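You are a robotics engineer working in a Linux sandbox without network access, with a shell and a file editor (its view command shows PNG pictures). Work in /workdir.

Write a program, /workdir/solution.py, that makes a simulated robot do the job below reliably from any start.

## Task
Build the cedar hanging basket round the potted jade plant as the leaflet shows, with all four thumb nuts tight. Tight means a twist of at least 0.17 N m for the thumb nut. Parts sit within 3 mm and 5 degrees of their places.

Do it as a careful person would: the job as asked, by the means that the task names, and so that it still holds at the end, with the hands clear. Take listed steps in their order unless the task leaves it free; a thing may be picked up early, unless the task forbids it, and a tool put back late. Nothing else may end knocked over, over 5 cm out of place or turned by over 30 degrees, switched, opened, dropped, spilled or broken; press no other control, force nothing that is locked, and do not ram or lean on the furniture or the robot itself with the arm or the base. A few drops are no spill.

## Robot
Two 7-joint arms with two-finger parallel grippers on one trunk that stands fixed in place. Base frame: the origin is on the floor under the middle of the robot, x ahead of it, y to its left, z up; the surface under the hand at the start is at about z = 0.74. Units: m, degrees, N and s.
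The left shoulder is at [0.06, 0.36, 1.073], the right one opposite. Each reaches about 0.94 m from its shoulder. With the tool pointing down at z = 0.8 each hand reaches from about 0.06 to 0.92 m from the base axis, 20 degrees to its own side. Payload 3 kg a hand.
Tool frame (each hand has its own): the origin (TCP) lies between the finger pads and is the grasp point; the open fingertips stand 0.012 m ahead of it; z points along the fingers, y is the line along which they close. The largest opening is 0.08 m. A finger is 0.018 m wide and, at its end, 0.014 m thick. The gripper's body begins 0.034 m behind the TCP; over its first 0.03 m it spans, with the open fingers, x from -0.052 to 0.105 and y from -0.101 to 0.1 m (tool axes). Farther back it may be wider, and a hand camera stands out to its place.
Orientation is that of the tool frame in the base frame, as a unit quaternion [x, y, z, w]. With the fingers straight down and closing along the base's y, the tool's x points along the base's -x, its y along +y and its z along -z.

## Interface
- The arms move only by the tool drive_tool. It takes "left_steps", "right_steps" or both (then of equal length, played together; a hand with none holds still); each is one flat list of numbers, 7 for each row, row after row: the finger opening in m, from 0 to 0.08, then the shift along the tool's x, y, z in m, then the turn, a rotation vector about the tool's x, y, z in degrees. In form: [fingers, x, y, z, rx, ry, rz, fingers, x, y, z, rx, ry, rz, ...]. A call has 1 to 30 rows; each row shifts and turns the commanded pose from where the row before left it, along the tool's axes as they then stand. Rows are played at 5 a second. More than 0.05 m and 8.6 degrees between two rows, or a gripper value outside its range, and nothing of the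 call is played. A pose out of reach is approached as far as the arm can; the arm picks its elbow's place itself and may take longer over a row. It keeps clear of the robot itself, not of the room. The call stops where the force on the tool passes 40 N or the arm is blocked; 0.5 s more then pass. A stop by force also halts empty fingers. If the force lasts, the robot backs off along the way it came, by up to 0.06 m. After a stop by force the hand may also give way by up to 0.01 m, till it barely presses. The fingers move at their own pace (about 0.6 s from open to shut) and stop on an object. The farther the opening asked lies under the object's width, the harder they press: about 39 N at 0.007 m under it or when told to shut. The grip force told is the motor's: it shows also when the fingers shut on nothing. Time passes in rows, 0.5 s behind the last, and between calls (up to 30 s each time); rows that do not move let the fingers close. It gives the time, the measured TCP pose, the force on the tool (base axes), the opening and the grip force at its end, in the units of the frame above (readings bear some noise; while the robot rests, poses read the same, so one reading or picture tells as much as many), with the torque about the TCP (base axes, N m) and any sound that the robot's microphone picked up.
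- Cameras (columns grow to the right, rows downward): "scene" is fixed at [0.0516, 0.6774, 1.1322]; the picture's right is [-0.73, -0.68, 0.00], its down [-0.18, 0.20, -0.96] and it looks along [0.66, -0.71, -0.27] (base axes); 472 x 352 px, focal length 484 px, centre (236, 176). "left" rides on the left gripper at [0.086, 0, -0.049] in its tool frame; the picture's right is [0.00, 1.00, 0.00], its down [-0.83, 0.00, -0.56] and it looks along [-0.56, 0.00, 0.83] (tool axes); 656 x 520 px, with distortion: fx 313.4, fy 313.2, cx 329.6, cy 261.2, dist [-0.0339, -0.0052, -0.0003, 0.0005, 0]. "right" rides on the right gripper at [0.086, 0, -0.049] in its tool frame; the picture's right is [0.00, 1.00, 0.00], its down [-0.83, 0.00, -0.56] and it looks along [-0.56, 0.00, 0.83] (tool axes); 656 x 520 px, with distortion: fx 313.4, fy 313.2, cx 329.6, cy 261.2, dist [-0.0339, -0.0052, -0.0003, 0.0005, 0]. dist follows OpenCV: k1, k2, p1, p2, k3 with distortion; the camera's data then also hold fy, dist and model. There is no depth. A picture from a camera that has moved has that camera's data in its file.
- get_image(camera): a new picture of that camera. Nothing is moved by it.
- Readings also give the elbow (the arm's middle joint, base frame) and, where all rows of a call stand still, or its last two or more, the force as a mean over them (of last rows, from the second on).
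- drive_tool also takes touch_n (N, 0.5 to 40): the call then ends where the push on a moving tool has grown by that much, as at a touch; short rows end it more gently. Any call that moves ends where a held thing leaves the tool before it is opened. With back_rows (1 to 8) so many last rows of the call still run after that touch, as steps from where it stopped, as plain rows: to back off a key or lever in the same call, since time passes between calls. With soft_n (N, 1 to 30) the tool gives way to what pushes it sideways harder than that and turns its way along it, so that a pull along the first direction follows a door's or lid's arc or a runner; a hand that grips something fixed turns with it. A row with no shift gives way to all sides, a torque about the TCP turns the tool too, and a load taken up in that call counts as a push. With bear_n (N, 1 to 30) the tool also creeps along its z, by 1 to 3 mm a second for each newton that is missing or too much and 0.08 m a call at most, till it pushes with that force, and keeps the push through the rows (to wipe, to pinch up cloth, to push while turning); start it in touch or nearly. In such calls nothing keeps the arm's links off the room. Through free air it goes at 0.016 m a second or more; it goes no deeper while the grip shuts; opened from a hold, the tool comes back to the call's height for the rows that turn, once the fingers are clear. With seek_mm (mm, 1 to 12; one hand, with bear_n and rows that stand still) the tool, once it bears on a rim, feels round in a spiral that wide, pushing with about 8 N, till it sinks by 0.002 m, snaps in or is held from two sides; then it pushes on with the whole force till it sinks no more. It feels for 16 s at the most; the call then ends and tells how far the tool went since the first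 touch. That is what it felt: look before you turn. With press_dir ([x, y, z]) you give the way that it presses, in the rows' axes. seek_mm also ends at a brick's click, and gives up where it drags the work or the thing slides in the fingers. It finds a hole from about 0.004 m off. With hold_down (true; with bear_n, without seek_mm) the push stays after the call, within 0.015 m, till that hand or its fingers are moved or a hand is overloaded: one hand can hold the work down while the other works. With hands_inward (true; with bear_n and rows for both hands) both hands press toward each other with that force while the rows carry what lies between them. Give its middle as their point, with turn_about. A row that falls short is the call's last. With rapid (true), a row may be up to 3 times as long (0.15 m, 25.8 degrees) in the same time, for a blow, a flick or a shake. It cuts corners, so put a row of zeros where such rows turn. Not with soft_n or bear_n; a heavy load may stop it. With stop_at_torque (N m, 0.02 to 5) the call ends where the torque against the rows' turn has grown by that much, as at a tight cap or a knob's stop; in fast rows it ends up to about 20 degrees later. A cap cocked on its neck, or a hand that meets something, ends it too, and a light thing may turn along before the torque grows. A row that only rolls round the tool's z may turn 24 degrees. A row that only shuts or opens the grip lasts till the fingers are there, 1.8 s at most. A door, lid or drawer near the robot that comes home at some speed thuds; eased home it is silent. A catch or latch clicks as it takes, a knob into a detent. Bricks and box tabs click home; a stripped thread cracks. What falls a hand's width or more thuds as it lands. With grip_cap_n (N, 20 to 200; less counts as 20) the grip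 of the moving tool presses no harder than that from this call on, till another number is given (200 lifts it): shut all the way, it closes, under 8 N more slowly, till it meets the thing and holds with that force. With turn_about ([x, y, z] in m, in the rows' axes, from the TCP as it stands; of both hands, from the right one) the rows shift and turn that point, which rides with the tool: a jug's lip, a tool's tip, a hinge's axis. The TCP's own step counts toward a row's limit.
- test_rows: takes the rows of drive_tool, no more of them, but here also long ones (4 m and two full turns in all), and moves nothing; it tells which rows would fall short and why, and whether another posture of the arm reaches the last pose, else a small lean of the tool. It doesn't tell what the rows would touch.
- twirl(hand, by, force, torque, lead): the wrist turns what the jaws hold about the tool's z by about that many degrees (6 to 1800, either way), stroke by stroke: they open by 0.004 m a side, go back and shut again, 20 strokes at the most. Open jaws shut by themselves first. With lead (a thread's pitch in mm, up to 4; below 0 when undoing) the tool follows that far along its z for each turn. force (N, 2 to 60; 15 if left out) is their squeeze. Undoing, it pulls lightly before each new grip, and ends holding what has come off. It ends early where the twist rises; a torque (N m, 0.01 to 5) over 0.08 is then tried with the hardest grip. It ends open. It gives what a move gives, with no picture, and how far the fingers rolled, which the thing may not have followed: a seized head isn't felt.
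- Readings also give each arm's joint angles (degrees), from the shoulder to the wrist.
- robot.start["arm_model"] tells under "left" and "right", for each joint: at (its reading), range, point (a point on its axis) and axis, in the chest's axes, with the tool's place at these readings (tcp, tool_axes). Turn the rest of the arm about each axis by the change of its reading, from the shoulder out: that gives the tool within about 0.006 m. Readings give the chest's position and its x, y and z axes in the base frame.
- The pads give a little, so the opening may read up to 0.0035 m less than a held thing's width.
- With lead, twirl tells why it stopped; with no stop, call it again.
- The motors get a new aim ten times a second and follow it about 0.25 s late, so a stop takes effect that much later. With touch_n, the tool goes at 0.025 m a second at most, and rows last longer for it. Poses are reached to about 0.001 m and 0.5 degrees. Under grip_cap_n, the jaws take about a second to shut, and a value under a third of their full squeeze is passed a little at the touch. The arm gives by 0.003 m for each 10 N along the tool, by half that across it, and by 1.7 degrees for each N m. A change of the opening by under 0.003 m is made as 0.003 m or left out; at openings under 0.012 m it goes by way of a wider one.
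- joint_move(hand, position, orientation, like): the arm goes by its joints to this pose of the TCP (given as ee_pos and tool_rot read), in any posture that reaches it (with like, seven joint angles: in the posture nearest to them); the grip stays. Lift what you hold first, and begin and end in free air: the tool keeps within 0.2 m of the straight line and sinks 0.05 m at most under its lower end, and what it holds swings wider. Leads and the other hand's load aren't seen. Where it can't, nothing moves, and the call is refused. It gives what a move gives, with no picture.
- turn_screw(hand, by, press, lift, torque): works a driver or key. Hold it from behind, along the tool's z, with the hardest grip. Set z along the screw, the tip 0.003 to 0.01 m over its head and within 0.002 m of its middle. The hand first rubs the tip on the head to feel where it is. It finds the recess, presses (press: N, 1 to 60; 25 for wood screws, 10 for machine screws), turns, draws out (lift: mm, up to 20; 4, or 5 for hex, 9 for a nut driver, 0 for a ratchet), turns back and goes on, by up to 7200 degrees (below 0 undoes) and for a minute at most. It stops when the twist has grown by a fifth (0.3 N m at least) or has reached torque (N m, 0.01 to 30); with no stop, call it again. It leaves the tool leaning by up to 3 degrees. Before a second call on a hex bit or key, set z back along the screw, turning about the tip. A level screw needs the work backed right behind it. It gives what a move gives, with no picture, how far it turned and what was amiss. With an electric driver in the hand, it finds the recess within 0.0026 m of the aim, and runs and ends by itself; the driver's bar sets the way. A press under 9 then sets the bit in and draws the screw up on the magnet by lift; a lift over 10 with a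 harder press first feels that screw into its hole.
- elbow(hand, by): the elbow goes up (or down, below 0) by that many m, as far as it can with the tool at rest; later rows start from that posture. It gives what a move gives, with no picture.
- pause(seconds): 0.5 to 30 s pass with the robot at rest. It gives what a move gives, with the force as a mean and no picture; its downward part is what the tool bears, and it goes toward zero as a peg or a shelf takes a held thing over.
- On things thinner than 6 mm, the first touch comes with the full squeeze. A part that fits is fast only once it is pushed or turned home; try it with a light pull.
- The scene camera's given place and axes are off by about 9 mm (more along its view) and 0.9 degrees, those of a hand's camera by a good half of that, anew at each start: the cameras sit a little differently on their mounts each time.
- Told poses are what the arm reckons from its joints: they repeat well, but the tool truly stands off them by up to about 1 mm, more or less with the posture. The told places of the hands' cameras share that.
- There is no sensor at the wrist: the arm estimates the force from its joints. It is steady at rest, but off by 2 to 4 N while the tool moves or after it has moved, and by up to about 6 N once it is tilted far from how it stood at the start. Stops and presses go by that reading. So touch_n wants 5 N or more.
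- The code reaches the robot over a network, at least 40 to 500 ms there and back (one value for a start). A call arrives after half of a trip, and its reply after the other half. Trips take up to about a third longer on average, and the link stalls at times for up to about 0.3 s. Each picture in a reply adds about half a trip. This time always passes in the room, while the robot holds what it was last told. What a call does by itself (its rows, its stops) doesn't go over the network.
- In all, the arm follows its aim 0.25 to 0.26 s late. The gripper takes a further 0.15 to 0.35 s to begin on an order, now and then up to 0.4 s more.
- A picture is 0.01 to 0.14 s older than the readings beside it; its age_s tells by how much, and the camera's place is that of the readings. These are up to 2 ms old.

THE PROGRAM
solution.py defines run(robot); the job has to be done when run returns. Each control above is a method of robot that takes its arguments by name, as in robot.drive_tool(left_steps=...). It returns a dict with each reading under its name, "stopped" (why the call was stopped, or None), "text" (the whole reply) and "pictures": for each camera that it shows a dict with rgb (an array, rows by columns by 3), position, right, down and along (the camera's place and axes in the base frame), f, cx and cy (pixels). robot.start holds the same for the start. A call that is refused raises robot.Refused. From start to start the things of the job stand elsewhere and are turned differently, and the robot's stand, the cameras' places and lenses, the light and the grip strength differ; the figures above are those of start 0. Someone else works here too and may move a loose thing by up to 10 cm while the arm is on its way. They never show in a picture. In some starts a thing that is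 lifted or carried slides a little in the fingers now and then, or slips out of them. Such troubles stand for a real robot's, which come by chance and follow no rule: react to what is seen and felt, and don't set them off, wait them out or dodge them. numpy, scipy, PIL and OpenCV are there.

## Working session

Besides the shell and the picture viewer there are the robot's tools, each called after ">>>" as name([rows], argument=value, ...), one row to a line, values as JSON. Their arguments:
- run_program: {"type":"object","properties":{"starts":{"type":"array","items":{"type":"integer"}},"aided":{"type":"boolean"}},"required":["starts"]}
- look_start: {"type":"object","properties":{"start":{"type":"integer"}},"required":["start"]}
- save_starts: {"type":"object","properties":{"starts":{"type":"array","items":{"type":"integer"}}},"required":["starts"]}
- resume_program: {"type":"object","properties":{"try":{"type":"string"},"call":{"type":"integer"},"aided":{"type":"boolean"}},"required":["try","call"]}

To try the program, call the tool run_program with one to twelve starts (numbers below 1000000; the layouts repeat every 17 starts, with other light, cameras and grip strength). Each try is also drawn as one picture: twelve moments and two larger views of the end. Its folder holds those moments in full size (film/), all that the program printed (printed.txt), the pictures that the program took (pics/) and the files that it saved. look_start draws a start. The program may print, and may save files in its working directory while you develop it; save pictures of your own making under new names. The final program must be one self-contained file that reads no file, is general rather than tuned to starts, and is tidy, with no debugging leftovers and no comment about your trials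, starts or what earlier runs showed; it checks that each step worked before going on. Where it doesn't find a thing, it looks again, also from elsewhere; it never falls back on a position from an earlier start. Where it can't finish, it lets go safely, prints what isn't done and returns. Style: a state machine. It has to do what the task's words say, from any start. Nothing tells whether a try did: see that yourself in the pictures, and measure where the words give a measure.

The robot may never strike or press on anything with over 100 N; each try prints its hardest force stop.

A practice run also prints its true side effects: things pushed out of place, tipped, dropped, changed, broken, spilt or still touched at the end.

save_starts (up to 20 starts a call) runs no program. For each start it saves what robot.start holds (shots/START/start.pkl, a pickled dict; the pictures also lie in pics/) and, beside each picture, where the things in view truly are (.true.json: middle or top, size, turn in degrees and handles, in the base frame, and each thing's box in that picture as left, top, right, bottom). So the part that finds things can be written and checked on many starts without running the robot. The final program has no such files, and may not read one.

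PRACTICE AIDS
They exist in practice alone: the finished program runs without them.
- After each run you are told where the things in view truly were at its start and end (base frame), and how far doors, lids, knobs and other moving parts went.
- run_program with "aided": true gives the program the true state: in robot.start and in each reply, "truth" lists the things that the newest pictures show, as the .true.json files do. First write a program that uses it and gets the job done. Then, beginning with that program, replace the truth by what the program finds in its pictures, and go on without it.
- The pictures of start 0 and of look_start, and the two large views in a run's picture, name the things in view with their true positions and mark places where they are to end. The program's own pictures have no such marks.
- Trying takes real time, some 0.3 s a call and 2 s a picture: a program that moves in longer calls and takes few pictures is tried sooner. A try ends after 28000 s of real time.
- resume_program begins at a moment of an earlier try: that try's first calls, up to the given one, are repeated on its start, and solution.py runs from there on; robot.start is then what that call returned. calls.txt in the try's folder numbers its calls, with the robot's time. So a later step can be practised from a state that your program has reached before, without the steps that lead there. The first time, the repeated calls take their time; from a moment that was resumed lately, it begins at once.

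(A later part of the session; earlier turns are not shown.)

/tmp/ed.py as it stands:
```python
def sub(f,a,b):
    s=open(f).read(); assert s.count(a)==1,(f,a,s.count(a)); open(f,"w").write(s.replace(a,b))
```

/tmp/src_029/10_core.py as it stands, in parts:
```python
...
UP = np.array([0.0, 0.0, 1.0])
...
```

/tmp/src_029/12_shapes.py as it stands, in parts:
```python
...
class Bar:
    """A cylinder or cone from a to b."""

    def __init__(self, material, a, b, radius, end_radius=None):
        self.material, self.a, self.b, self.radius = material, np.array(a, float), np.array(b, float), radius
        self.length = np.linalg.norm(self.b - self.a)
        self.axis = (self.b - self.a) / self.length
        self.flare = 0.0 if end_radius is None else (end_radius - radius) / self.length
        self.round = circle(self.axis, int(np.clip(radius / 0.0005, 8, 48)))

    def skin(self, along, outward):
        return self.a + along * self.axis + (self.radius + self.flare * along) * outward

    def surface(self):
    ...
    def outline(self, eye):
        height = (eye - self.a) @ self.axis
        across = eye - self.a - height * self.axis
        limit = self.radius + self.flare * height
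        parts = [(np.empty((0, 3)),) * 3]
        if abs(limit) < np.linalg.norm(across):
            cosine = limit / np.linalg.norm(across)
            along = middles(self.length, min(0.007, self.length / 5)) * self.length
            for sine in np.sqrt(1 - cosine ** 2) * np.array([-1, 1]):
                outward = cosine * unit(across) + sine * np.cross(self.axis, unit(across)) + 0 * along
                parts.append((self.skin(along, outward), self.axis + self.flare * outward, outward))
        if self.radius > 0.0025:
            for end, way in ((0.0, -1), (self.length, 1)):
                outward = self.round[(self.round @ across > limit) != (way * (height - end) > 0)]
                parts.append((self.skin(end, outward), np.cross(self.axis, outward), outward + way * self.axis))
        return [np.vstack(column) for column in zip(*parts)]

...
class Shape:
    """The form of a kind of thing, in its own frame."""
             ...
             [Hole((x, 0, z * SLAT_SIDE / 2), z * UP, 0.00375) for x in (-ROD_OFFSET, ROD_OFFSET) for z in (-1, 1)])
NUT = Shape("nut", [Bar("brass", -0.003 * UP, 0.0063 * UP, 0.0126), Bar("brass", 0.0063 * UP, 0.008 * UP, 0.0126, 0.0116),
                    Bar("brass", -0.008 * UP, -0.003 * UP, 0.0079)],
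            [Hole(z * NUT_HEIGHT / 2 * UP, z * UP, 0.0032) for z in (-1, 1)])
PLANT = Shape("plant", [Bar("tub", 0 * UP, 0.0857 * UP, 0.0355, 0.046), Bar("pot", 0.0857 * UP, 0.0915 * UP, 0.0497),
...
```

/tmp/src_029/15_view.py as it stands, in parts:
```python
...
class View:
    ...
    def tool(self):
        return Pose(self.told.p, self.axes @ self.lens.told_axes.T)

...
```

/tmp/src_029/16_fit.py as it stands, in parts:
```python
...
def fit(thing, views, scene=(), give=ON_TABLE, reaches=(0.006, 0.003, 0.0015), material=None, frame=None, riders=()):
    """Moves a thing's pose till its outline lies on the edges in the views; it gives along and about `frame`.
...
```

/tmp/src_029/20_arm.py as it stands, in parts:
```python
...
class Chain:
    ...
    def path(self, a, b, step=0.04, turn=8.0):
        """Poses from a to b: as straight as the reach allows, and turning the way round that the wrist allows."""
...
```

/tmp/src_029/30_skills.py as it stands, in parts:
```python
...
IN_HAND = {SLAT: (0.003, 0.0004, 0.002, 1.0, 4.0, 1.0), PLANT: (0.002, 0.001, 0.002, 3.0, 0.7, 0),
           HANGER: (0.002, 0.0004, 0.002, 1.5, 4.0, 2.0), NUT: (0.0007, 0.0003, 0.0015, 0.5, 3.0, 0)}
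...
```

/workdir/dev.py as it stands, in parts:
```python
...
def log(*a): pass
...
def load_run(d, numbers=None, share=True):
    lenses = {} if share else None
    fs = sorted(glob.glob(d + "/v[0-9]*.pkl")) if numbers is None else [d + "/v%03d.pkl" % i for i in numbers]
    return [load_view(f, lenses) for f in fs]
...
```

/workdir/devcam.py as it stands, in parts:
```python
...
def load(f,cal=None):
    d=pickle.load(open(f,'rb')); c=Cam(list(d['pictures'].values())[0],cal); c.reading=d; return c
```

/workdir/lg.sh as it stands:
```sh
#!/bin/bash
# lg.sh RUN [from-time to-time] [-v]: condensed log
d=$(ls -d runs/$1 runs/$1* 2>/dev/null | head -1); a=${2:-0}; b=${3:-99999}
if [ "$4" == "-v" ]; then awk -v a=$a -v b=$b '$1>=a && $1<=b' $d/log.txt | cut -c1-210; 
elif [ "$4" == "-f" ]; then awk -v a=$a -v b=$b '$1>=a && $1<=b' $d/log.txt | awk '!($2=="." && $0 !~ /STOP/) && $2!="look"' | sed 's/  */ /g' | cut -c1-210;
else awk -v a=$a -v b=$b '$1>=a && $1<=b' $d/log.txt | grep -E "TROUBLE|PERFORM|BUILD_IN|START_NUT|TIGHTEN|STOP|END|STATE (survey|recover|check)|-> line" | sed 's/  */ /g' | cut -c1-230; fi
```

```bash
cd /workdir; sh() { ./lg.sh 029_start$1 $2 $3 -v | sed 's/  */ /g; s/q \[[^]]*\] el [-0-9.]*//; s/the commanded pose is now the measured one//; s/Tz [-0-9.]*//' | cut -c1-170; echo; }; sh 0 118 126;  sh 0 414 426; sh 0 616 634; sh 0 712 731
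```

```text
 118.9 . 58 r [0.529 0.0862 0.7568] yaw 93.5 tilt 14.8 F [-0.6 0.4 1.1]  w 0.032 g0  
 118.9 look 25 right
 118.9 fit slat [25] 1.00/54 by [-0.1 0. -0.1] [0. 0. 0.] ERR [-0.1 -0.2 -0.2] yaw -0.5 tilt 0.0/0
 118.9 fit slat [24, 25] 1.00/150 by [0.1 0. 0.1] [ 0. 0. -0.] ERR [-0.1 -0.2 -0.1] yaw -0.5 tilt 0.0/0
 120.3 . 60 r [0.529 0.0862 0.7567] yaw 93.5 tilt 14.8 F [-0.6 0.5 1.1]  w 0.0192 g39  
 122.5 . 61 r [0.5289 0.086 0.7764] yaw 93.5 tilt 14.8 F [ 0. 1.3 -1.7]  w 0.0192 g39  
 122.5 look 26 right
 122.5 fit slat held 1.00/40 by [-0.1 0. -0.2] [-0.4 -0.3 0. ] ERR [-0.4 -0.4 -0.7] yaw -0.4 tilt 0.5/0
 122.5 fit slat held 1.00/40 by [-0.1 -0.1 6.8] [-1.2 -0.1 0. ] ERR [-0.4 -0.5 -1.7] yaw -0.4 tilt 1.1/0
 122.5 fit slat held 0.97/39 by [-0.1 -0.6 11.5] [-3.7 -0.1 0.1] ERR [-0.4 -1. -5. ] yaw -0.4 tilt 3.5/0
 124.4 . 63 r [0.5104 0.1765 0.7763] yaw 93.4 tilt 14.8 F [-1.1 0. -1.2]  w 0.0 g30  STOP stopped in row 6 (right hand): the held thing left the tool; the 
 124.4 TROUBLE the right hand was stopped: stopped in row 6 (right hand): the held thing left the tool;  | site:2174 perform:1849 set_down:1830 travel:1737 follow_rout
 124.4 STATE recover call 63
 125.4 . 64 r [0.5105 0.1766 0.7764] yaw 93.4 tilt 14.6 F [-0.9 0.1 -1.4]  w 0.0 g30  

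 414.8 . 219 l [0.7173 0.1352 0.7562] yaw -88.7 tilt 15.3 F [-1.5 -0.5 1.4]  w 0.0324 g0  
 414.8 look 82 left
 414.8 fit slat [82] 1.00/52 by [-0.2 -0. -0.1] [ 0. 0. -0.] ERR [-0.5 0.4 -0.7] yaw 0.3 tilt 0.0/0
 414.8 fit slat [81, 82] 1.00/148 by [0.1 0. 0.1] [0. 0. 0.] ERR [-0.4 0.4 -0.6] yaw 0.3 tilt 0.0/0
 416.5 . 221 l [0.7172 0.1352 0.7561] yaw -89.2 tilt 15.3 F [-0.4 -0.6 0.8]  w 0.0192 g39  
 418.7 . 222 l [0.7176 0.1352 0.7756] yaw -89.2 tilt 15.3 F [-0.5 -0.4 -1. ]  w 0.0192 g39  
 418.7 look 83 left
 418.7 fit slat held 0.97/39 by [-0. -0.1 -0.1] [-0.1 -0.3 0.3] ERR [-0.4 0.4 -1.3] yaw 0.2 tilt 0.2/0
 418.7 fit slat held 0.97/39 by [-0.1 0.2 5.8] [1.5 0. 0.3] ERR [-0.5 0.7 -3.4] yaw 0.1 tilt 1.8/0
 418.7 fit slat held 0.95/40 by [-0.3 1. 9.6] [4.8 0.4 0.3] ERR [-0.6 1.4 -7.7] yaw 0.1 tilt 5.1/0
 418.7 LINE_UP 
 421.1 . 224 l [0.6732 0.0903 0.8958] yaw -71.1 tilt 15.3 F [-0.1 -1.5 0.2]  w 0.0 g27  STOP stopped in row 8 (left hand): the held thing left the tool; the
 421.1 TROUBLE the left hand was stopped: stopped in row 8 (left hand): the held thing left the tool;  | slats:2186 build:2182 build_in:1940 <genexpr>:1940 enter:1913 
 421.1 STATE recover call 224
 422.1 . 225 l [0.6732 0.0903 0.8958] yaw -71.1 tilt 15.3 F [-0.7 -1.9 0.7]  w 0.0 g27  
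 424.1 . 226 l [0.6734 0.0906 0.9161] yaw -71.1 tilt 15.3 F [ 1.9 -1.1 -2.4]  w 0.02 g0  
 425.7 . 227 l [0.6732 0.0903 0.9562] yaw -71.1 tilt 15.3 F [ 0.4 -0.6 -0.7]  w 0.02 g0  
 425.7 STATE survey call 227

 616.7 . 331 l [0.7704 0.1545 0.756 ] yaw -88.7 tilt 15.4 F [-1.2 -0.5 0.2]  w 0.0324 g0  
 616.7 look 123 left
 616.7 fit slat [123] 1.00/52 by [-0.2 0. 0. ] [0. 0. 0.] ERR [-0.3 0.4 -0.7] yaw -0.0 tilt 0.0/0
 616.7 fit slat [122, 123] 1.00/148 by [ 0.1 -0. -0. ] [0. 0. 0.] ERR [-0.2 0.4 -0.8] yaw 0.0 tilt 0.0/0
 618.3 . 333 l [0.7705 0.1546 0.756 ] yaw -88.7 tilt 15.3 F [-1.1 -0.4 0.2]  w 0.0192 g39  
 620.5 . 334 l [0.7704 0.1549 0.7761] yaw -88.7 tilt 15.4 F [ 0.5 -1.9 -0.5]  w 0.0188 g39  
 620.5 look 124 left
 620.5 fit slat held 1.00/46 by [ 0.3 0.2 -9.8] [-2.5 -0.2 0.3] ERR [0.8 0.1 2.5] yaw 0.6 tilt 2.1/0
 620.5 fit slat held 0.98/46 by [ 0.1 0.4 -3.9] [-1.3 -0.2 0.1] ERR [0.6 0.2 0.5] yaw 0.4 tilt 0.9/0
 620.5 fit slat held 0.98/46 by [-0.1 0.5 2.6] [-0.3 0.1 0. ] ERR [ 0.4 0.4 -1.1] yaw 0.3 tilt 0.1/0
 620.5 TROUBLE the slat has slid in the hand | slats:2186 build:2182 build_in:1939 take:1814 watch:1770
 620.5 STATE recover call 335
 621.7 . 336 l [0.7704 0.1549 0.7762] yaw -88.7 tilt 15.4 F [ 0.5 -1.9 -0.5]  w 0.0188 g39  
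 621.7 PUT_AWAY 
 623.6 . 337 l [0.7703 0.1548 0.7957] yaw -88.7 tilt 15.4 F [-0.5 -1.4 0. ]  w 0.0188 g39  
 625.4 . 338 l [0.7796 0.1532 0.8008] yaw -88.7 tilt 17.3 F [-0.2 1.1 -0.5]  w 0.0188 g39  
 626.8 . 339 l [0.7795 0.1533 0.7861] yaw -89.1 tilt 17.7 F [ 0.1 -1.4 -0.5]  w 0.0188 g39  
 626.8 look 125 left
 626.8 fit slat held 0.98/46 by [-0.3 0.3 -2.3] [ 1.4 0.1 -0.1] ERR [-0.4 0.4 0. ] yaw -0.1 tilt 1.6/2
 626.8 fit slat held 0.98/47 by [-0.5 0.5 4.1] [ 2.4 0.5 -0.2] ERR [-0.6 0.6 -1.5] yaw -0.2 tilt 2.5/2
 626.8 fit slat held 0.98/47 by [-0.8 0.9 9.9] [ 3.8 0.8 -0.4] ERR [-0.9 0.9 -3.8] yaw -0.4 tilt 4.0/2
 628.4 . 341 l [0.78 0.1536 0.7744] yaw -88.4 tilt 15.8 F [ 0. -2.8 -0.6]  w 0.0188 g39  
 630.0 . 342 l [0.7807 0.1535 0.7691] yaw -88.3 tilt 15.6 F [ 0.2 -1.9 3.2]  w 0.0188 g39  
 631.9 . 343 l [0.7804 0.1531 0.7868] yaw -88.4 tilt 16.0 F [-1.3 -1.2 -0.3]  w 0.0308 g0  
 633.5 . 344 l [0.7807 0.1534 0.8264] yaw -88.4 tilt 16.0 F [-1.3 -0.7 0.3]  w 0.0308 g0  
 633.5 look 126 left
 633.5 fit slat [126] 1.00/96 by [-0.1 -0.1 0. ] [ 0. 0. -0.] ERR [-0.2 0.8 -0.7] yaw -0.5 tilt 0.0/0
 633.5 STATE survey call 345

 715.4 . 386 l [0.7813 0.1532 0.9075] yaw -88.3 tilt 14.9 F [ 0. -2.6 0.5]  w 0.032 g0  
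 717.2 . 387 l [0.7808 0.1541 0.8158] yaw -88.9 tilt 15.0 F [-1. -1.6 -0.7]  w 0.032 g0  
 717.2 look 145 left
 717.2 fit slat [145] 1.00/96 by [-0.6 0.1 0. ] [0. 0. 0.] ERR [-0.4 0.7 -0.7] yaw -0.5 tilt 0.0/0
 717.2 fit slat [145] 1.00/96 by [0. 0. 0.1] [ 0. 0. -0.] ERR [-0.4 0.8 -0.6] yaw -0.5 tilt 0.0/0
 717.2 fit slat [145] 1.00/96 by [0. 0. 0.] [ 0. 0. -0.] ERR [-0.4 0.8 -0.6] yaw -0.5 tilt 0.0/0
 721.5 . 389 l [0.7808 0.1535 0.7559] yaw -88.4 tilt 14.8 F [-0.3 -1. 2.1]  w 0.032 g0  
 721.5 look 146 left
 721.5 fit slat [146] 1.00/52 by [ 0.2 0.2 -0.2] [0. 0. 0.] ERR [-0.2 1. -0.8] yaw -0.5 tilt 0.0/0
 721.5 fit slat [145, 146] 1.00/148 by [-0.1 -0.1 0.2] [ 0. 0. -0.1] ERR [-0.2 0.9 -0.6] yaw -0.5 tilt 0.0/0
 723.1 . 391 l [0.7808 0.1535 0.7559] yaw -88.4 tilt 14.8 F [-0.3 -0.9 2.2]  w 0.0192 g39  
 725.3 . 392 l [0.7803 0.1533 0.7752] yaw -88.4 tilt 14.8 F [-0.1 -2.3 -0.7]  w 0.0192 g40  
 725.3 look 147 left
 725.3 fit slat held 0.97/39 by [-0. 0.1 -0.3] [ 0.3 -0.2 -0.1] ERR [-0.6 0.8 -0.6] yaw -0.4 tilt 0.2/0
 725.3 fit slat held 0.97/39 by [-0.1 0.3 5.7] [ 1.8 0.1 -0.1] ERR [-0.7 1.1 -2.6] yaw -0.5 tilt 1.6/0
 725.3 fit slat held 0.95/40 by [-0.2 1. 9.9] [ 4.7 0.3 -0.1] ERR [-0.8 1.8 -6.4] yaw -0.5 tilt 4.6/0
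 725.3 LINE_UP 
 726.9 . 394 l [0.7806 0.1528 0.8969] yaw -88.3 tilt 15.0 F [ 0.6 -0.7 -0.5]  w 0.0 g30  STOP stopped in row 5 (left hand): the held thing left the tool; the 
 726.9 TROUBLE the left hand was stopped: stopped in row 5 (left hand): the held thing left the tool;  | slats:2186 build:2182 build_in:1940 <genexpr>:1940 enter:1913 
 726.9 STATE recover call 394
 727.9 . 395 l [0.7805 0.1529 0.8966] yaw -88.4 tilt 15.1 F [0.1 0. 0. ]  w 0.0 g30  
 729.9 . 396 l [0.781 0.1532 0.9168] yaw -88.4 tilt 15.1 F [ 0.9 -1.8 0. ]  w 0.02 g0  
```

```bash
cd /workdir; sh() { ./lg.sh 029_start$1 $2 $3 -v | sed 's/  */ /g; s/q \[[^]]*\] el [-0-9.]*//; s/the commanded pose is now the measured one//; s/Tz [-0-9.]*//' | cut -c1-170; echo; }; sh 0 1098 1125;  sh 0 1212 1237; sh 10 224 236; sh 10 549 557
```

```text
 1100.2 . 589 r [ 0.5367 -0.2887 0.7573] yaw 80.2 tilt 20.3 F [0.7 0.8 0.4]  w 0.0356 g0  
 1100.2 look 221 right
 1100.2 fit nut [221] 0.58/57 by [0. 0.6 0. ] [0. 0. 0.] ERR [ 0.4 0.5 -0. ] yaw -25.0 tilt 0.0/0
 1100.2 fit nut [220, 221] 0.82/138 by [-0.1 -0.9 0.2] [ 0. 0. -0.] ERR [ 0.2 -0.4 0.2] yaw -25.0 tilt 0.0/0
 1101.8 . 591 r [ 0.5367 -0.2887 0.7573] yaw 80.4 tilt 20.3 F [0.6 0.8 0.4]  w 0.024 g39  
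 1104.0 . 592 r [ 0.5365 -0.2885 0.7773] yaw 80.2 tilt 20.3 F [-0.7 0.7 -0.8]  w 0.024 g39  
 1104.0 look 222 right
 1104.0 fit nut held 0.52/21 by [-0. 0.3 0.2] [ 1.4 -0.3 -0. ] ERR [-0.6 0.1 0.4] yaw -24.8 tilt 1.8/0
 1104.0 fit nut held 0.50/22 by [-0.2 -0.7 8.6] [ 2.1 -0.4 -0. ] ERR [-0.8 -0.9 0.8] yaw -24.8 tilt 2.5/0
 1104.0 fit nut held 0.11/62 by [-0.1 -0.4 0.7] [-0.6 0.1 0. ] ERR [ -0.7 -0.6 -15.1] yaw -24.8 tilt 0.3/0
 1104.0 LINE_UP 
 1107.4 . 594 r [ 0.5469 -0.1679 0.897 ] yaw 95.4 tilt 18.7 F [-0.4 0.3 0.5]  w 0.024 g39  
 1108.8 . 595 r [ 0.5471 -0.1675 0.8802] yaw 95.1 tilt 18.4 F [-0.9 1.9 -0.5]  w 0.024 g39  
 1108.8 look 223 right
 1108.8 fit nut held 0.69/36 by [-0.1 -0.2 -0.1] [-0.9 0. 0. ] ERR [0. 0.6 0.2] yaw -24.7 tilt 1.1/2
 1108.8 fit nut held 0.50/22 by [-0. -0.8 8.3] [2.5 0.3 0.1] ERR [0.1 0. 0.6] yaw -24.7 tilt 2.3/2
 1108.8 fit nut held 0.11/62 by [ 0. -0.9 -3.6] [-3.3 -0.3 0.1] ERR [ 0.1 -0.1 -19.3] yaw -24.7 tilt 3.5/2
 1108.8 fit floor [223] 0.70/186 by [ 0.1 0.2 -1.1] [ 0. 0. -0.1] ERR [-0.5 0.4 0.3] yaw 0.4 tilt 0.0/0
 1108.8 fit floor [223] 0.66/50 by [-0.1 -0.1 0.2] [0. 0. 0.] ERR [-0.6 0.4 0.5] yaw 0.4 tilt 0.0/0
 1111.2 . 597 r [ 0.5815 -0.1637 0.8673] yaw 95.8 tilt 19.4 F [-0.4 2.4 0.2]  w 0.024 g39  
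 1111.2 look 224 right
 1111.2 fit nut held 0.32/22 by [-0.1 0. 0.1] [ 0.2 -0. -0. ] ERR [-0.6 -0.4 0.4] yaw -25.3 tilt 0.2/1
 1111.2 fit nut held 0.32/22 by [ 0.1 -1.2 8.5] [ 0.5 -0. 0.1] ERR [-0.5 -1.6 0.8] yaw -25.1 tilt 0.5/1
 1111.2 fit nut held 0.22/58 by [ 0.2 -1.5 1.1] [-3. -0.4 0. ] ERR [ -0.4 -1.9 -14.6] yaw -25.3 tilt 3.1/1
 1111.2 TROUBLE the nut has slid in the hand | nuts:2201 start_nut:1992 line_up:1896 watch:1770
 1111.2 STATE recover call 598
 1112.5 . 599 r [ 0.5815 -0.1637 0.8673] yaw 95.8 tilt 19.4 F [-0.4 2.5 0.1]  w 0.024 g40  
 1112.5 PUT_AWAY 
 1114.3 . 600 r [ 0.5815 -0.1635 0.888 ] yaw 95.8 tilt 19.4 F [-2.5 0.8 0.5]  w 0.024 g39  
 1116.4 . 601 r [ 0.5701 -0.2393 0.8814] yaw 95.8 tilt 19.4 F [-1.9 0.2 -0.5]  w 0.024 g39  
 1118.2 . 602 r [ 0.57 -0.2391 0.7761] yaw 95.8 tilt 19.4 F [-1.5 -0.3 -0.1]  w 0.024 g39  
 1118.2 look 225 right
 1118.2 fit nut held 0.52/21 by [ 0. 0.2 -0. ] [ 0.7 0. -0. ] ERR [-0.1 0.4 0.1] yaw -25.3 tilt 0.6/1
 1118.2 fit nut held 0.50/22 by [ 0.1 -0.7 8.4] [1.5 0.1 0. ] ERR [ 0. -0.6 0.5] yaw -25.3 tilt 1.5/1
 1118.2 fit nut held 0.00/64 by [ 0.5 0.6 -0.1] [ 0.1 -0.4 -0.1] ERR [ 0.5 0.8 -16. ] yaw -25.4 tilt 0.4/1
 1119.8 . 604 r [ 0.5701 -0.239 0.7629] yaw 95.8 tilt 19.0 F [-2.2 0.7 0.2]  w 0.024 g39  
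 1121.4 . 605 r [ 0.5695 -0.2391 0.7573] yaw 95.8 tilt 19.0 F [-0.4 -0.1 0.7]  w 0.024 g39  STOP stopped in row 5 (right hand): the force on the tool 
 1123.4 . 606 r [ 0.5697 -0.2392 0.7774] yaw 95.8 tilt 19.0 F [-0.8 -0.4 2. ]  w 0.036 g0  
 1125.0 . 607 r [ 0.5697 -0.2392 0.8168] yaw 95.8 tilt 19.0 F [-0.5 0.8 1. ]  w 0.036 g0  
 1125.0 look 226 right
 1125.0 fit nut [226] 0.96/81 by [0.1 0.2 0. ] [ 0. 0. -0.] ERR [-0.4 0.6 -0.7] yaw -25.2 tilt 0.0/0
 1125.0 STATE survey call 608

 1214.8 . 655 r [ 0.5468 -0.1685 0.8967] yaw 95.4 tilt 18.6 F [-2.3 -0.5 -0.9]  w 0.024 g39  
 1216.2 . 656 r [ 0.5473 -0.1692 0.879 ] yaw 95.4 tilt 18.6 F [-1.3 1.2 1.3]  w 0.024 g39  
 1216.2 look 248 right
 1216.2 fit nut held 0.69/36 by [-0. -0.7 0.2] [-0.6 -0. 0. ] ERR [0.1 0. 0.1] yaw -25.6 tilt 0.9/1
 1216.2 fit nut held 0.50/22 by [-0. -0.6 8.3] [3.5 0.4 0.1] ERR [0.1 0.1 0.3] yaw -25.6 tilt 3.3/1
 1216.2 fit nut held 0.10/62 by [ 0.1 -1.1 -3.5] [-3.6 -0.3 0. ] ERR [ 0.2 -0.4 -19.6] yaw -25.6 tilt 3.9/1
 1216.2 fit floor [248] 0.68/195 by [-0.1 0.3 -0.5] [ 0. 0. -0.] ERR [-0.5 0.4 0. ] yaw 0.4 tilt 0.0/0
 1216.2 fit floor [248] 0.56/50 by [-0.3 -0. 0.3] [0. 0. 0.2] ERR [-0.8 0.4 0.3] yaw 0.6 tilt 0.0/0
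 1218.6 . 658 r [ 0.5818 -0.1652 0.8675] yaw 95.4 tilt 19.5 F [-1.8 2. -0.2]  w 0.024 g39  
 1218.6 look 249 right
 1218.6 fit nut held 0.32/22 by [ 0. 0.2 -0.1] [ 0.7 -0. -0.1] ERR [-0.4 0.4 0.5] yaw -29.6 tilt 0.7/1
 1218.6 fit nut held 0.32/22 by [ 0.2 -0.8 8.2] [1.8 0. 0. ] ERR [-0.2 -0.6 0.9] yaw -29.6 tilt 1.8/1
 1218.6 fit nut held 0.00/55 by [ 1.8 -3.7 -2.8] [-11.7 -1.7 -0.2] ERR [ 1.4 -3.6 -18.2] yaw -29.9 tilt 11.8/1
 1218.6 TROUBLE the nut has slid in the hand | nuts:2201 start_nut:1992 line_up:1896 watch:1770
 1218.6 STATE stop call 659
 1219.8 . 660 r [ 0.5818 -0.1652 0.8675] yaw 95.4 tilt 19.5 F [-1.9 2. -0.2]  w 0.024 g39  
 1219.8 PUT_AWAY 
 1221.7 . 661 r [ 0.5816 -0.1649 0.8879] yaw 95.5 tilt 19.5 F [ 0.3 0.3 -1.4]  w 0.024 g40  
 1223.7 . 662 r [ 0.5702 -0.2399 0.8813] yaw 95.4 tilt 19.5 F [-2.1 1.6 0.4]  w 0.024 g39  
 1225.5 . 663 r [ 0.5704 -0.2403 0.7755] yaw 95.4 tilt 19.5 F [-0.7 1.9 1.1]  w 0.024 g39  
 1225.5 look 250 right
 1225.5 fit nut held 0.50/22 by [ 0. 0.3 -0.1] [ 0.8 0. -0. ] ERR [-0.8 0.4 0.5] yaw -29.6 tilt 0.8/1
 1225.5 fit nut held 0.50/22 by [ 0.1 -0.7 8.2] [ 1.7 0.1 -0.1] ERR [-0.7 -0.6 0.9] yaw -29.6 tilt 1.8/1
 1225.5 fit nut held 0.00/59 by [-0.1 0. 0.1] [-0.7 -0. 0. ] ERR [ -0.9 0.1 -15.2] yaw -29.5 tilt 0.7/1
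 1227.2 . 665 r [ 0.5701 -0.2399 0.7626] yaw 95.4 tilt 18.7 F [-2. 1.3 0.6]  w 0.024 g39  
 1228.9 . 666 r [ 0.5701 -0.2403 0.7571] yaw 95.4 tilt 18.7 F [0. 0.6 2.3]  w 0.024 g39  STOP stopped in row 5 (right hand): the force on the tool cha
 1230.9 . 667 r [ 0.5704 -0.24 0.7774] yaw 95.4 tilt 18.7 F [-1.3 1.3 -1.2]  w 0.0356 g0  
 1232.5 . 668 r [ 0.5698 -0.2397 0.8174] yaw 95.4 tilt 18.7 F [-1.7 -0.4 1.1]  w 0.0356 g0  
 1232.5 look 251 right
 1232.5 fit nut [251] 0.96/81 by [-0. 1.2 0. ] [ 0. 0. -0.] ERR [-0.1 1.4 -0.7] yaw -30.6 tilt 0.0/0
 1236.9 . 670 r [ 0.5402 -0.501 1.1395] yaw -0.2 tilt 0.3 F [ 0. 1. -1.8]  w 0.0356 g0  
 1236.9 END cpu 90

 224.2 . 114 l [0.6719 0.145 0.7554] yaw -92.6 tilt 14.9 F [0.9 1.2 1.9]  w 0.0317 g0  
 224.2 look 40 left
 224.2 fit slat [40] 1.00/57 by [ 0.3 0.2 -0.4] [0. 0. 0.] ERR [-0.5 0.9 -1.6] yaw 0.3 tilt 0.0/0
 224.2 fit slat [39, 40] 1.00/152 by [-0.1 -0.1 0.2] [ 0. 0. -0.1] ERR [-0.6 0.8 -1.4] yaw 0.3 tilt 0.0/0
 226.3 . 116 l [0.6719 0.1449 0.7553] yaw -92.6 tilt 15.2 F [0.1 1.6 1.4]  w 0.0196 g21  
 228.7 . 117 l [0.6722 0.145 0.7755] yaw -92.7 tilt 15.3 F [ 0.7 3.6 -1.5]  w 0.0196 g21  
 228.7 look 41 left
 228.7 fit slat held 1.00/40 by [0.1 0.2 0.4] [-0.5 -0.1 -0.1] ERR [ 0.1 -0. -1. ] yaw 0.4 tilt 0.3/0
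 228.7 fit slat held 0.98/44 by [0.1 0.3 7.4] [ 0.1 0. -0.1] ERR [ 0.1 0.1 -2. ] yaw 0.3 tilt 0.4/0
 228.7 fit slat held 0.98/44 by [-0.1 0.5 13.8] [ 1.2 0.2 -0.2] ERR [-0.1 0.3 -3.6] yaw 0.2 tilt 1.4/0
 228.7 LINE_UP 
 230.2 . 119 l [0.6722 0.145 0.7755] yaw -92.7 tilt 15.3 F [ 0.5 3.6 -1.7]  w 0.0196 g21  
 234.2 . 120 l [ 0.5086 -0.0582 0.8957] yaw 179.6 tilt 15.9 F [ 1.3 0.9 -1.4]  w 0.0 g16  STOP stopped in row 18 (left hand): the held thing left the
 234.2 TROUBLE the left hand was stopped: stopped in row 18 (left hand): the held thing left the tool;  | slats:2186 build:2182 build_in:1940 <genexpr>:1940 enter:1913
 234.2 STATE recover call 120
 235.4 . 121 l [ 0.5086 -0.0582 0.8955] yaw 179.8 tilt 15.9 F [ 1.1 1. -1.8]  w 0.0 g16  

 551.2 . 268 l [0.7327 0.1544 0.7557] yaw -93.1 tilt 14.9 F [0.6 1.9 1.1]  w 0.0247 g0  
 551.2 look 104 left
 551.2 fit slat [104] 0.98/51 by [ 0.2 0.4 -0.4] [0. 0. 0.] ERR [ 0.3 0.8 -1.5] yaw 0.0 tilt 0.0/0
 551.2 fit slat [103, 104] 0.99/146 by [-0.1 -0.1 0.4] [ 0. 0. -0.1] ERR [ 0.2 0.6 -1.2] yaw -0.0 tilt 0.0/0
 553.1 . 270 l [0.7327 0.1544 0.7556] yaw -93.1 tilt 15.0 F [0.5 2. 1.3]  w 0.0194 g21  
 555.0 . 271 l [0.7324 0.1545 0.7759] yaw -93.1 tilt 14.9 F [-1.7 2.5 0.7]  w 0.0 g16  STOP stopped in row 7 (left hand): the held thing left the tool; the
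 555.0 TROUBLE the left hand was stopped: stopped in row 7 (left hand): the held thing left the tool;  | slats:2186 build:2182 build_in:1939 take:1813 go:1045
 555.0 STATE recover call 271
 556.1 . 272 l [0.7325 0.1545 0.7757] yaw -93.1 tilt 14.9 F [-1.6 2.5 0.7]  w 0.0 g16  
```

```bash
cd /workdir; cat ov.py; grep -h "fit nut held" runs/029_start*/log.txt | awk 'NR%3==1{print $5}' | sort | tr '\n' ' '; python3 ov.py 029_start0 nut 221 222 223 224 225 249
```

```text
# ov.py RUN shape n...: overlays of the world's thing (nearest to the view) on views
from dev import *
d=glob.glob("/workdir/runs/%s*"%sys.argv[1])[0]; ims=[]
for v in load_run(d,[int(i) for i in sys.argv[3:]],False):
    t=min([t for t in v.world if t.shape.name==sys.argv[2]],key=lambda t:np.linalg.norm(t.middle-v.tool.p))
    ims.append(overlay(t,v,v.world,int(os.environ.get("S",600))))
mont(ims,min(len(ims),int(os.environ.get("C",2))),"/workdir/v/m.png")
0.32/22 0.32/22 0.35/23 0.36/22 0.39/23 0.43/21 0.45/22 0.46/24 0.48/21 0.50/18 0.50/22 0.50/22 0.50/22 0.50/22 0.52/21 0.52/21 0.52/21 0.52/23 0.52/23 0.53/19 0.53/36 0.55/22 0.55/38 0.56/36 0.57/23 0.57/37 0.58/36 0.59/22 0.61/36 0.62/24 0.62/39 0.64/33 0.65/37 0.67/36 0.67/36 0.68/38 0.69/26 0.69/26 0.69/26 0.69/35 0.69/36 0.69/36 0.69/36 0.69/39 0.70/30 0.71/34 0.71/38 0.72/39 0.73/22 0.74/35 0.74/35 0.74/35 0.74/38 0.74/39 0.75/24 0.75/24 0.75/36 0.75/36 0.76/34 0.76/34 0.76/34 0.77/39 0.79/24 0.79/24 0.79/34 0.79/38 0.79/39 0.80/15 0.80/35 0.81/36 0.81/37 0.82/34 0.83/24 0.83/36 0.83/36 0.85/33 0.86/35 0.87/31 0.88/33 0.88/34 0.89/36 0.90/21 0.90/39 0.90/39 0.91/33 0.91/34 0.91/35 0.92/36 0.94/34 0.94/35 0.97/33 0.97/34 0.97/34 0.97/34 0.97/34 0.97/34 0.97/34 0.97/34 0.97/35 0.97/35 0.97/35 0.97/35 0.97/35 1.00/31 1.00/33 1.00/33 1.00/33 1.00/35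 1.00/35 1.00/35 1.00/35 
```

View /workdir/v/m.png

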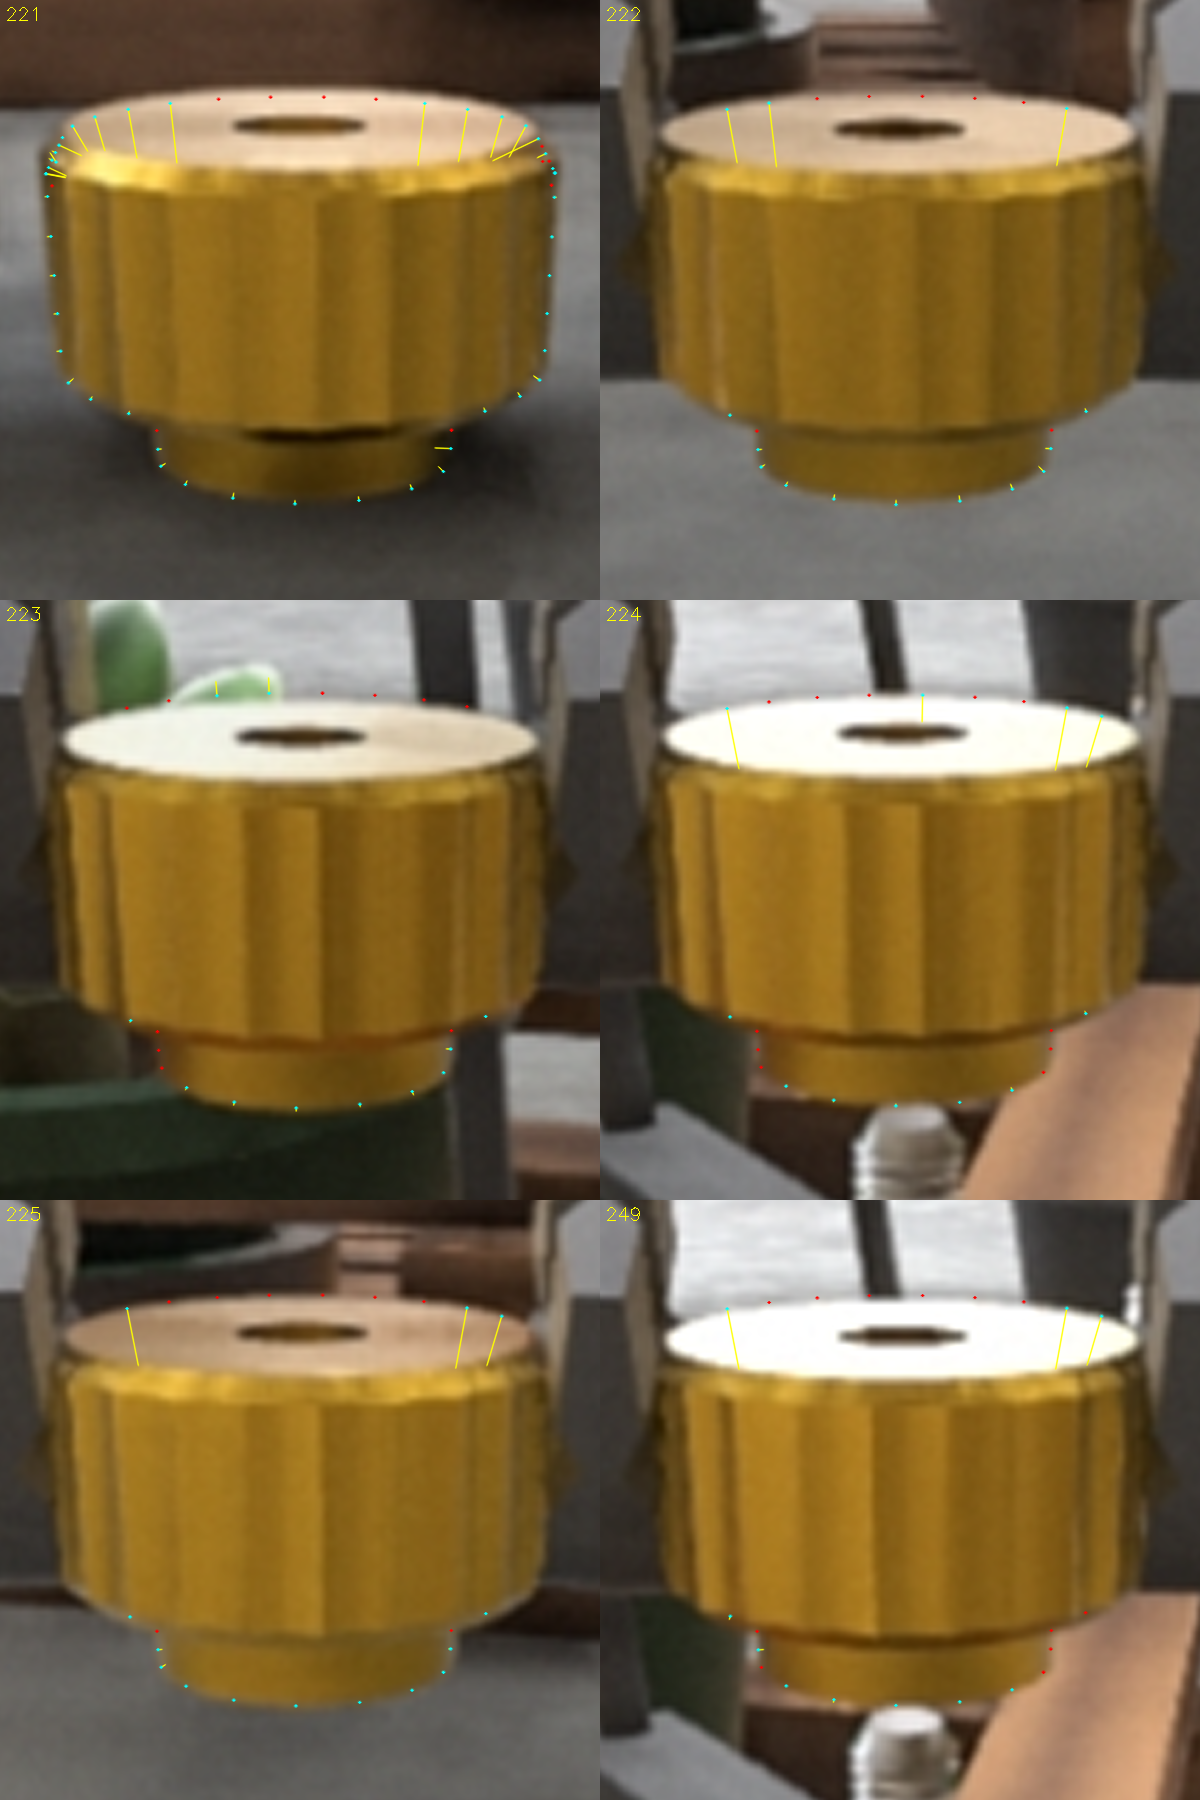

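```bash
cd /workdir; python3 - <<'E'
import sys; sys.path.insert(0,"/tmp")
from ed import sub
sub("src/12_shapes.py",'''    """A cylinder or cone from a to b."""

    def __init__(self, material, a, b, radius, end_radius=None):
        self.material, self.a, self.b, self.radius = material, np.array(a, float), np.array(b, float), radius
''','''    """A cylinder or cone from a to b. Seen at a slope under `gloss`, its ends mirror the room and don't count as part of it."""

    def __init__(self, material, a, b, radius, end_radius=None, gloss=0.0):
        self.material, self.a, self.b, self.radius, self.gloss = material, np.array(a, float), np.array(b, float), radius, gloss
''')
sub("src/12_shapes.py","!= (way * (height - end) > 0)]","!= (way * (height - end) > self.gloss * np.linalg.norm(across))]")
sub("src/12_shapes.py",'''NUT = Shape("nut", [Bar("brass", -0.003 * UP, 0.0063 * UP, 0.0126), Bar("brass", 0.0063 * UP, 0.008 * UP, 0.0126, 0.0116),
                    Bar("brass", -0.008 * UP, -0.003 * UP, 0.0079)],
''','''NUT = Shape("nut", [Bar("brass", -0.008 * UP, -0.003 * UP, 0.0079), Bar("brass", -0.003 * UP, 0.0063 * UP, 0.0126),
                    Bar("brass", 0.0063 * UP, 0.008 * UP, 0.0126, 0.0116, 0.27), Bar("mirror", 0.008 * UP, 0.00802 * UP, 0.0116)],
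''')
E
cat > t_held.py <<'E'
# in-hand fits of nuts against truth
from dev import *
for d in sorted(glob.glob("runs/%s*"%sys.argv[1])):
    nums=[]; last=None
    for l in open(d+"/log.txt"):
        w=l.split()
        if w[1]=="look": last=int(w[2])
        if "fit nut held" in l and last not in nums: nums.append(last)
    out=[]
    for v in load_run(d,nums,False):
        t=v.load[0]; T=min([x for x in v.truth if x["name"]=="thumb nut"],key=lambda x:np.linalg.norm(t.middle-x["centre"]))
        s,c=fit(t,[v],[x for x in v.world if x is not t],IN_HAND[NUT],(0.008,0.004,0.002,0.0015),frame=v.tool)
        e=1000*(t.middle-T["centre"])@v.tool.R
        out.append("%d:p%.0f %.2f/%d(%.1f,%.1f,%.1f)"%(v.number,180-v.tool.tilt,s,c,*e))
    print(d[-7:]," ".join(out))
E
python3 t_held.py 029 | cut -c1-900; python3 dev.py 029_start10 3 0.7 42 44 47 50 54 57
```

```text
_start0 21:p10 1.00/35(0.2,0.4,0.4) 22:p10 1.00/35(-0.1,-0.2,-0.1) 47:p20 0.74/19(-0.3,-0.3,0.9) 48:p20 0.94/35(1.0,-0.5,0.3) 222:p20 0.90/20(0.0,0.6,-0.5) 223:p18 0.80/20(-0.5,-0.1,-0.0) 224:p19 0.65/20(0.3,0.7,-0.5) 225:p19 0.90/20(-0.1,0.0,-0.1) 247:p20 0.90/20(-0.3,0.1,-0.0) 248:p19 0.90/20(-0.3,-0.2,0.2) 249:p19 0.70/20(-0.3,0.3,-0.5) 250:p19 0.90/20(-0.3,0.7,-0.5)
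start10 26:p10 0.97/35(0.6,-0.9,0.3) 27:p10 0.97/35(0.8,-0.7,-0.5)
start11 26:p10 0.97/34(-0.2,-0.1,0.8) 27:p10 0.75/36(-0.3,-0.6,0.4) 31:p10 0.67/39(-0.3,0.3,0.4) 32:p10 0.86/36(0.5,-0.4,0.4) 122:p26 0.71/17(0.6,-0.5,0.5) 123:p26 0.78/23(0.4,-0.1,0.5) 124:p27 0.83/24(0.5,0.0,0.6) 125:p26 0.79/24(0.2,0.1,-0.3) 126:p26 0.75/24(0.2,0.0,0.8) 133:p20 0.94/34(0.5,0.5,-0.1) 134:p20 0.75/36(0.1,0.4,0.0) 135:p20 0.75/36(0.1,-0.0,0.1) 136:p20 0.81/36(0.3,-0.4,0.1) 143:p10 0.62/39(-0.1,-0.1,0.8) 144:p9 0.74/39(0.3,-0.1,-0.1) 145:p10 0.72/39(0.8,-0.1,0.2) 146:p10 0.79/39(-0.2,0.3,0.6) 153:p10 0.85/34(-0.1,0.3,0.6) 154:p10 0.76/33(0.0,-0.1,0.6) 155:p10 0.85/33(0.7,0.5,0.7) 156:p10 0.79/33(-0.1,-0.3,0.6)
start15 31:p10 0.68/37(-1.2,-0.3,0.6) 32:p11 0.65/37(-1.9,-0.2,-0.2) 36:p10 0.69/35(-0.4,0.6,0.0) 37:p10 0.83/36(0.3,0.3,-0.2) 117:p26 0.75/24(-1.7,-0.1,0.6) 118:p25 0.71/24(-1.2,0.4,0.1) 119:p25 0.73/22(-1.6,0.9,0.4) 120:p27 0.71/24(-1.5,0.1,0.9) 121:p26 0.62/24(-1.5,0.3,1.1) 128:p20 0.89/37(0.3,0.7,-0.3) 129:p20 0.50/16(0.4,0.9,-0.2) 130:p20 0.78/37(1.1,0.6,-1.3) 131:p20 0.76/37(1.1,0.8,-0.7) 132:p20 0.81/37(0.9,0.4,-0.8) 139:p10 0.92/36(-0.6,0.3,0.0) 140:p10 0.64/33(0.1,-0.4,0.2) 141:p10 0.67/36(-0.2,0.2,0.5) 142:p10 0.67/36(0.0,-0.5,0.8) 143:p10 0.61/36(0.6,0.4,0.2) 150:p10 0.89/36(-1.0,0.7,-0.1) 151:p10 0.56/36(-0.2,0.3,0.2) 152:p11 0.59/34(-0.3,0.8,-0.0) 153:p11 0.62/34(-0.4,0.2,-0.2) 154:p11 0.71/34(-0.2,-0.1,0.2)
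_start8 26:p10 0.72/36(-0.2,0.5,0.9) 27:p11 0.75/36(-1.2,0.4,1.2) 31:p10 0.97/35(-0.5,1.2,1.0) 32:p10 1.00/35(-0.3,1.0,1.1) 36:p10 0.94/35(-0.4,-0.0,0.5) 37:p11 0.97/35(0.6,0.2,0.8) 147:p20 0.94/35(-0.2,0.6,1.4) 148:p19 0.81/36(0.8,0.7,-0.2) 149:p19 0.63/19(1.1,1.2,-0.3) 150:p19 0.88/33(0.6,1.1,0.8) 158:p20 0.82/22(-0.3,0.6,-0.1) 159:p19 0.76/21(0.1,-0.1,0.1) 160:p19 0.67/21(0.6,0.3,-1.0) 161:p19 0.73/22(0.8,0.1,-0.1) 168:p10 1.00/30(0.3,0.9,0.3) 169:p11 0.71/34(0.8,0.6,1.0) 170:p10 0.94/34(0.5,-0.2,0.4) 171:p10 0.91/34(0.9,0.0,0.8) 178:p10 1.00/33(-0.1,0.6,1.2) 179:p10 0.85/33(-0.0,0.4,1.2) 180:p11 0.91/33(0.6,1.0,0.5) 181:p11 0.88/33(0.0,1.0,0.3) 182:p11 0.97/33(-0.0,0.8,0.6)
_start9 46:p10 1.00/33(-1.1,0.5,-0.6) 47:p10 1.00/33(-0.1,0.5,-0.3) 51:p10 0.97/34(-0.0,-0.1,-0.2) 52:p10 0.97/34(-0.4,0.8,-0.1) 56:p10 0.97/34(-0.4,-0.1,-0.3) 77:p10 0.97/34(0.0,-0.0,-0.5) 78:p10 0.97/34(-0.3,0.7,-0.2) 171:p26 1.00/20(-0.9,-0.3,-1.2) 172:p24 0.86/22(-0.8,-0.6,-1.2) 173:p24 0.68/22(-0.8,0.3,-1.5) 174:p24 0.85/20(-1.2,-0.6,-0.3) 181:p20 0.81/21(-0.5,0.1,0.0) 182:p20 0.68/22(-0.5,0.4,-0.3) 183:p20 0.90/21(-1.4,0.4,-0.0) 205:p20 0.92/12(-1.0,0.4,0.1) 206:p18 0.67/21(-0.3,0.3,0.3) 207:p18 0.76/21(-0.7,-0.2,-0.3) 208:p18 0.76/21(-1.1,0.2,0.5) 215:p10 0.97/34(-0.1,0.6,0.0) 216:p10 0.76/34(0.3,0.1,-0.6) 217:p10 0.76/34(0.7,0.4,-0.8) 218:p10 0.82/34(0.4,-0.1,-1.1) 219:p10 0.76/34(0.2,0.2,-0.3) 220:p10 0.88/34(0.5,0.7,-0.7) 227:p10 1.00/35(-0.8,0.1,-0.9) 228:p10 0.74/35(-0.4,-0.0,-0.7) 229:p10 0.94/35(0.0,0.5,-0.9) 230:p10 0.86/35(-0.1,0.4,-1.3) 231:p10 0.91/35(0.4,0.3,-0.7)
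```

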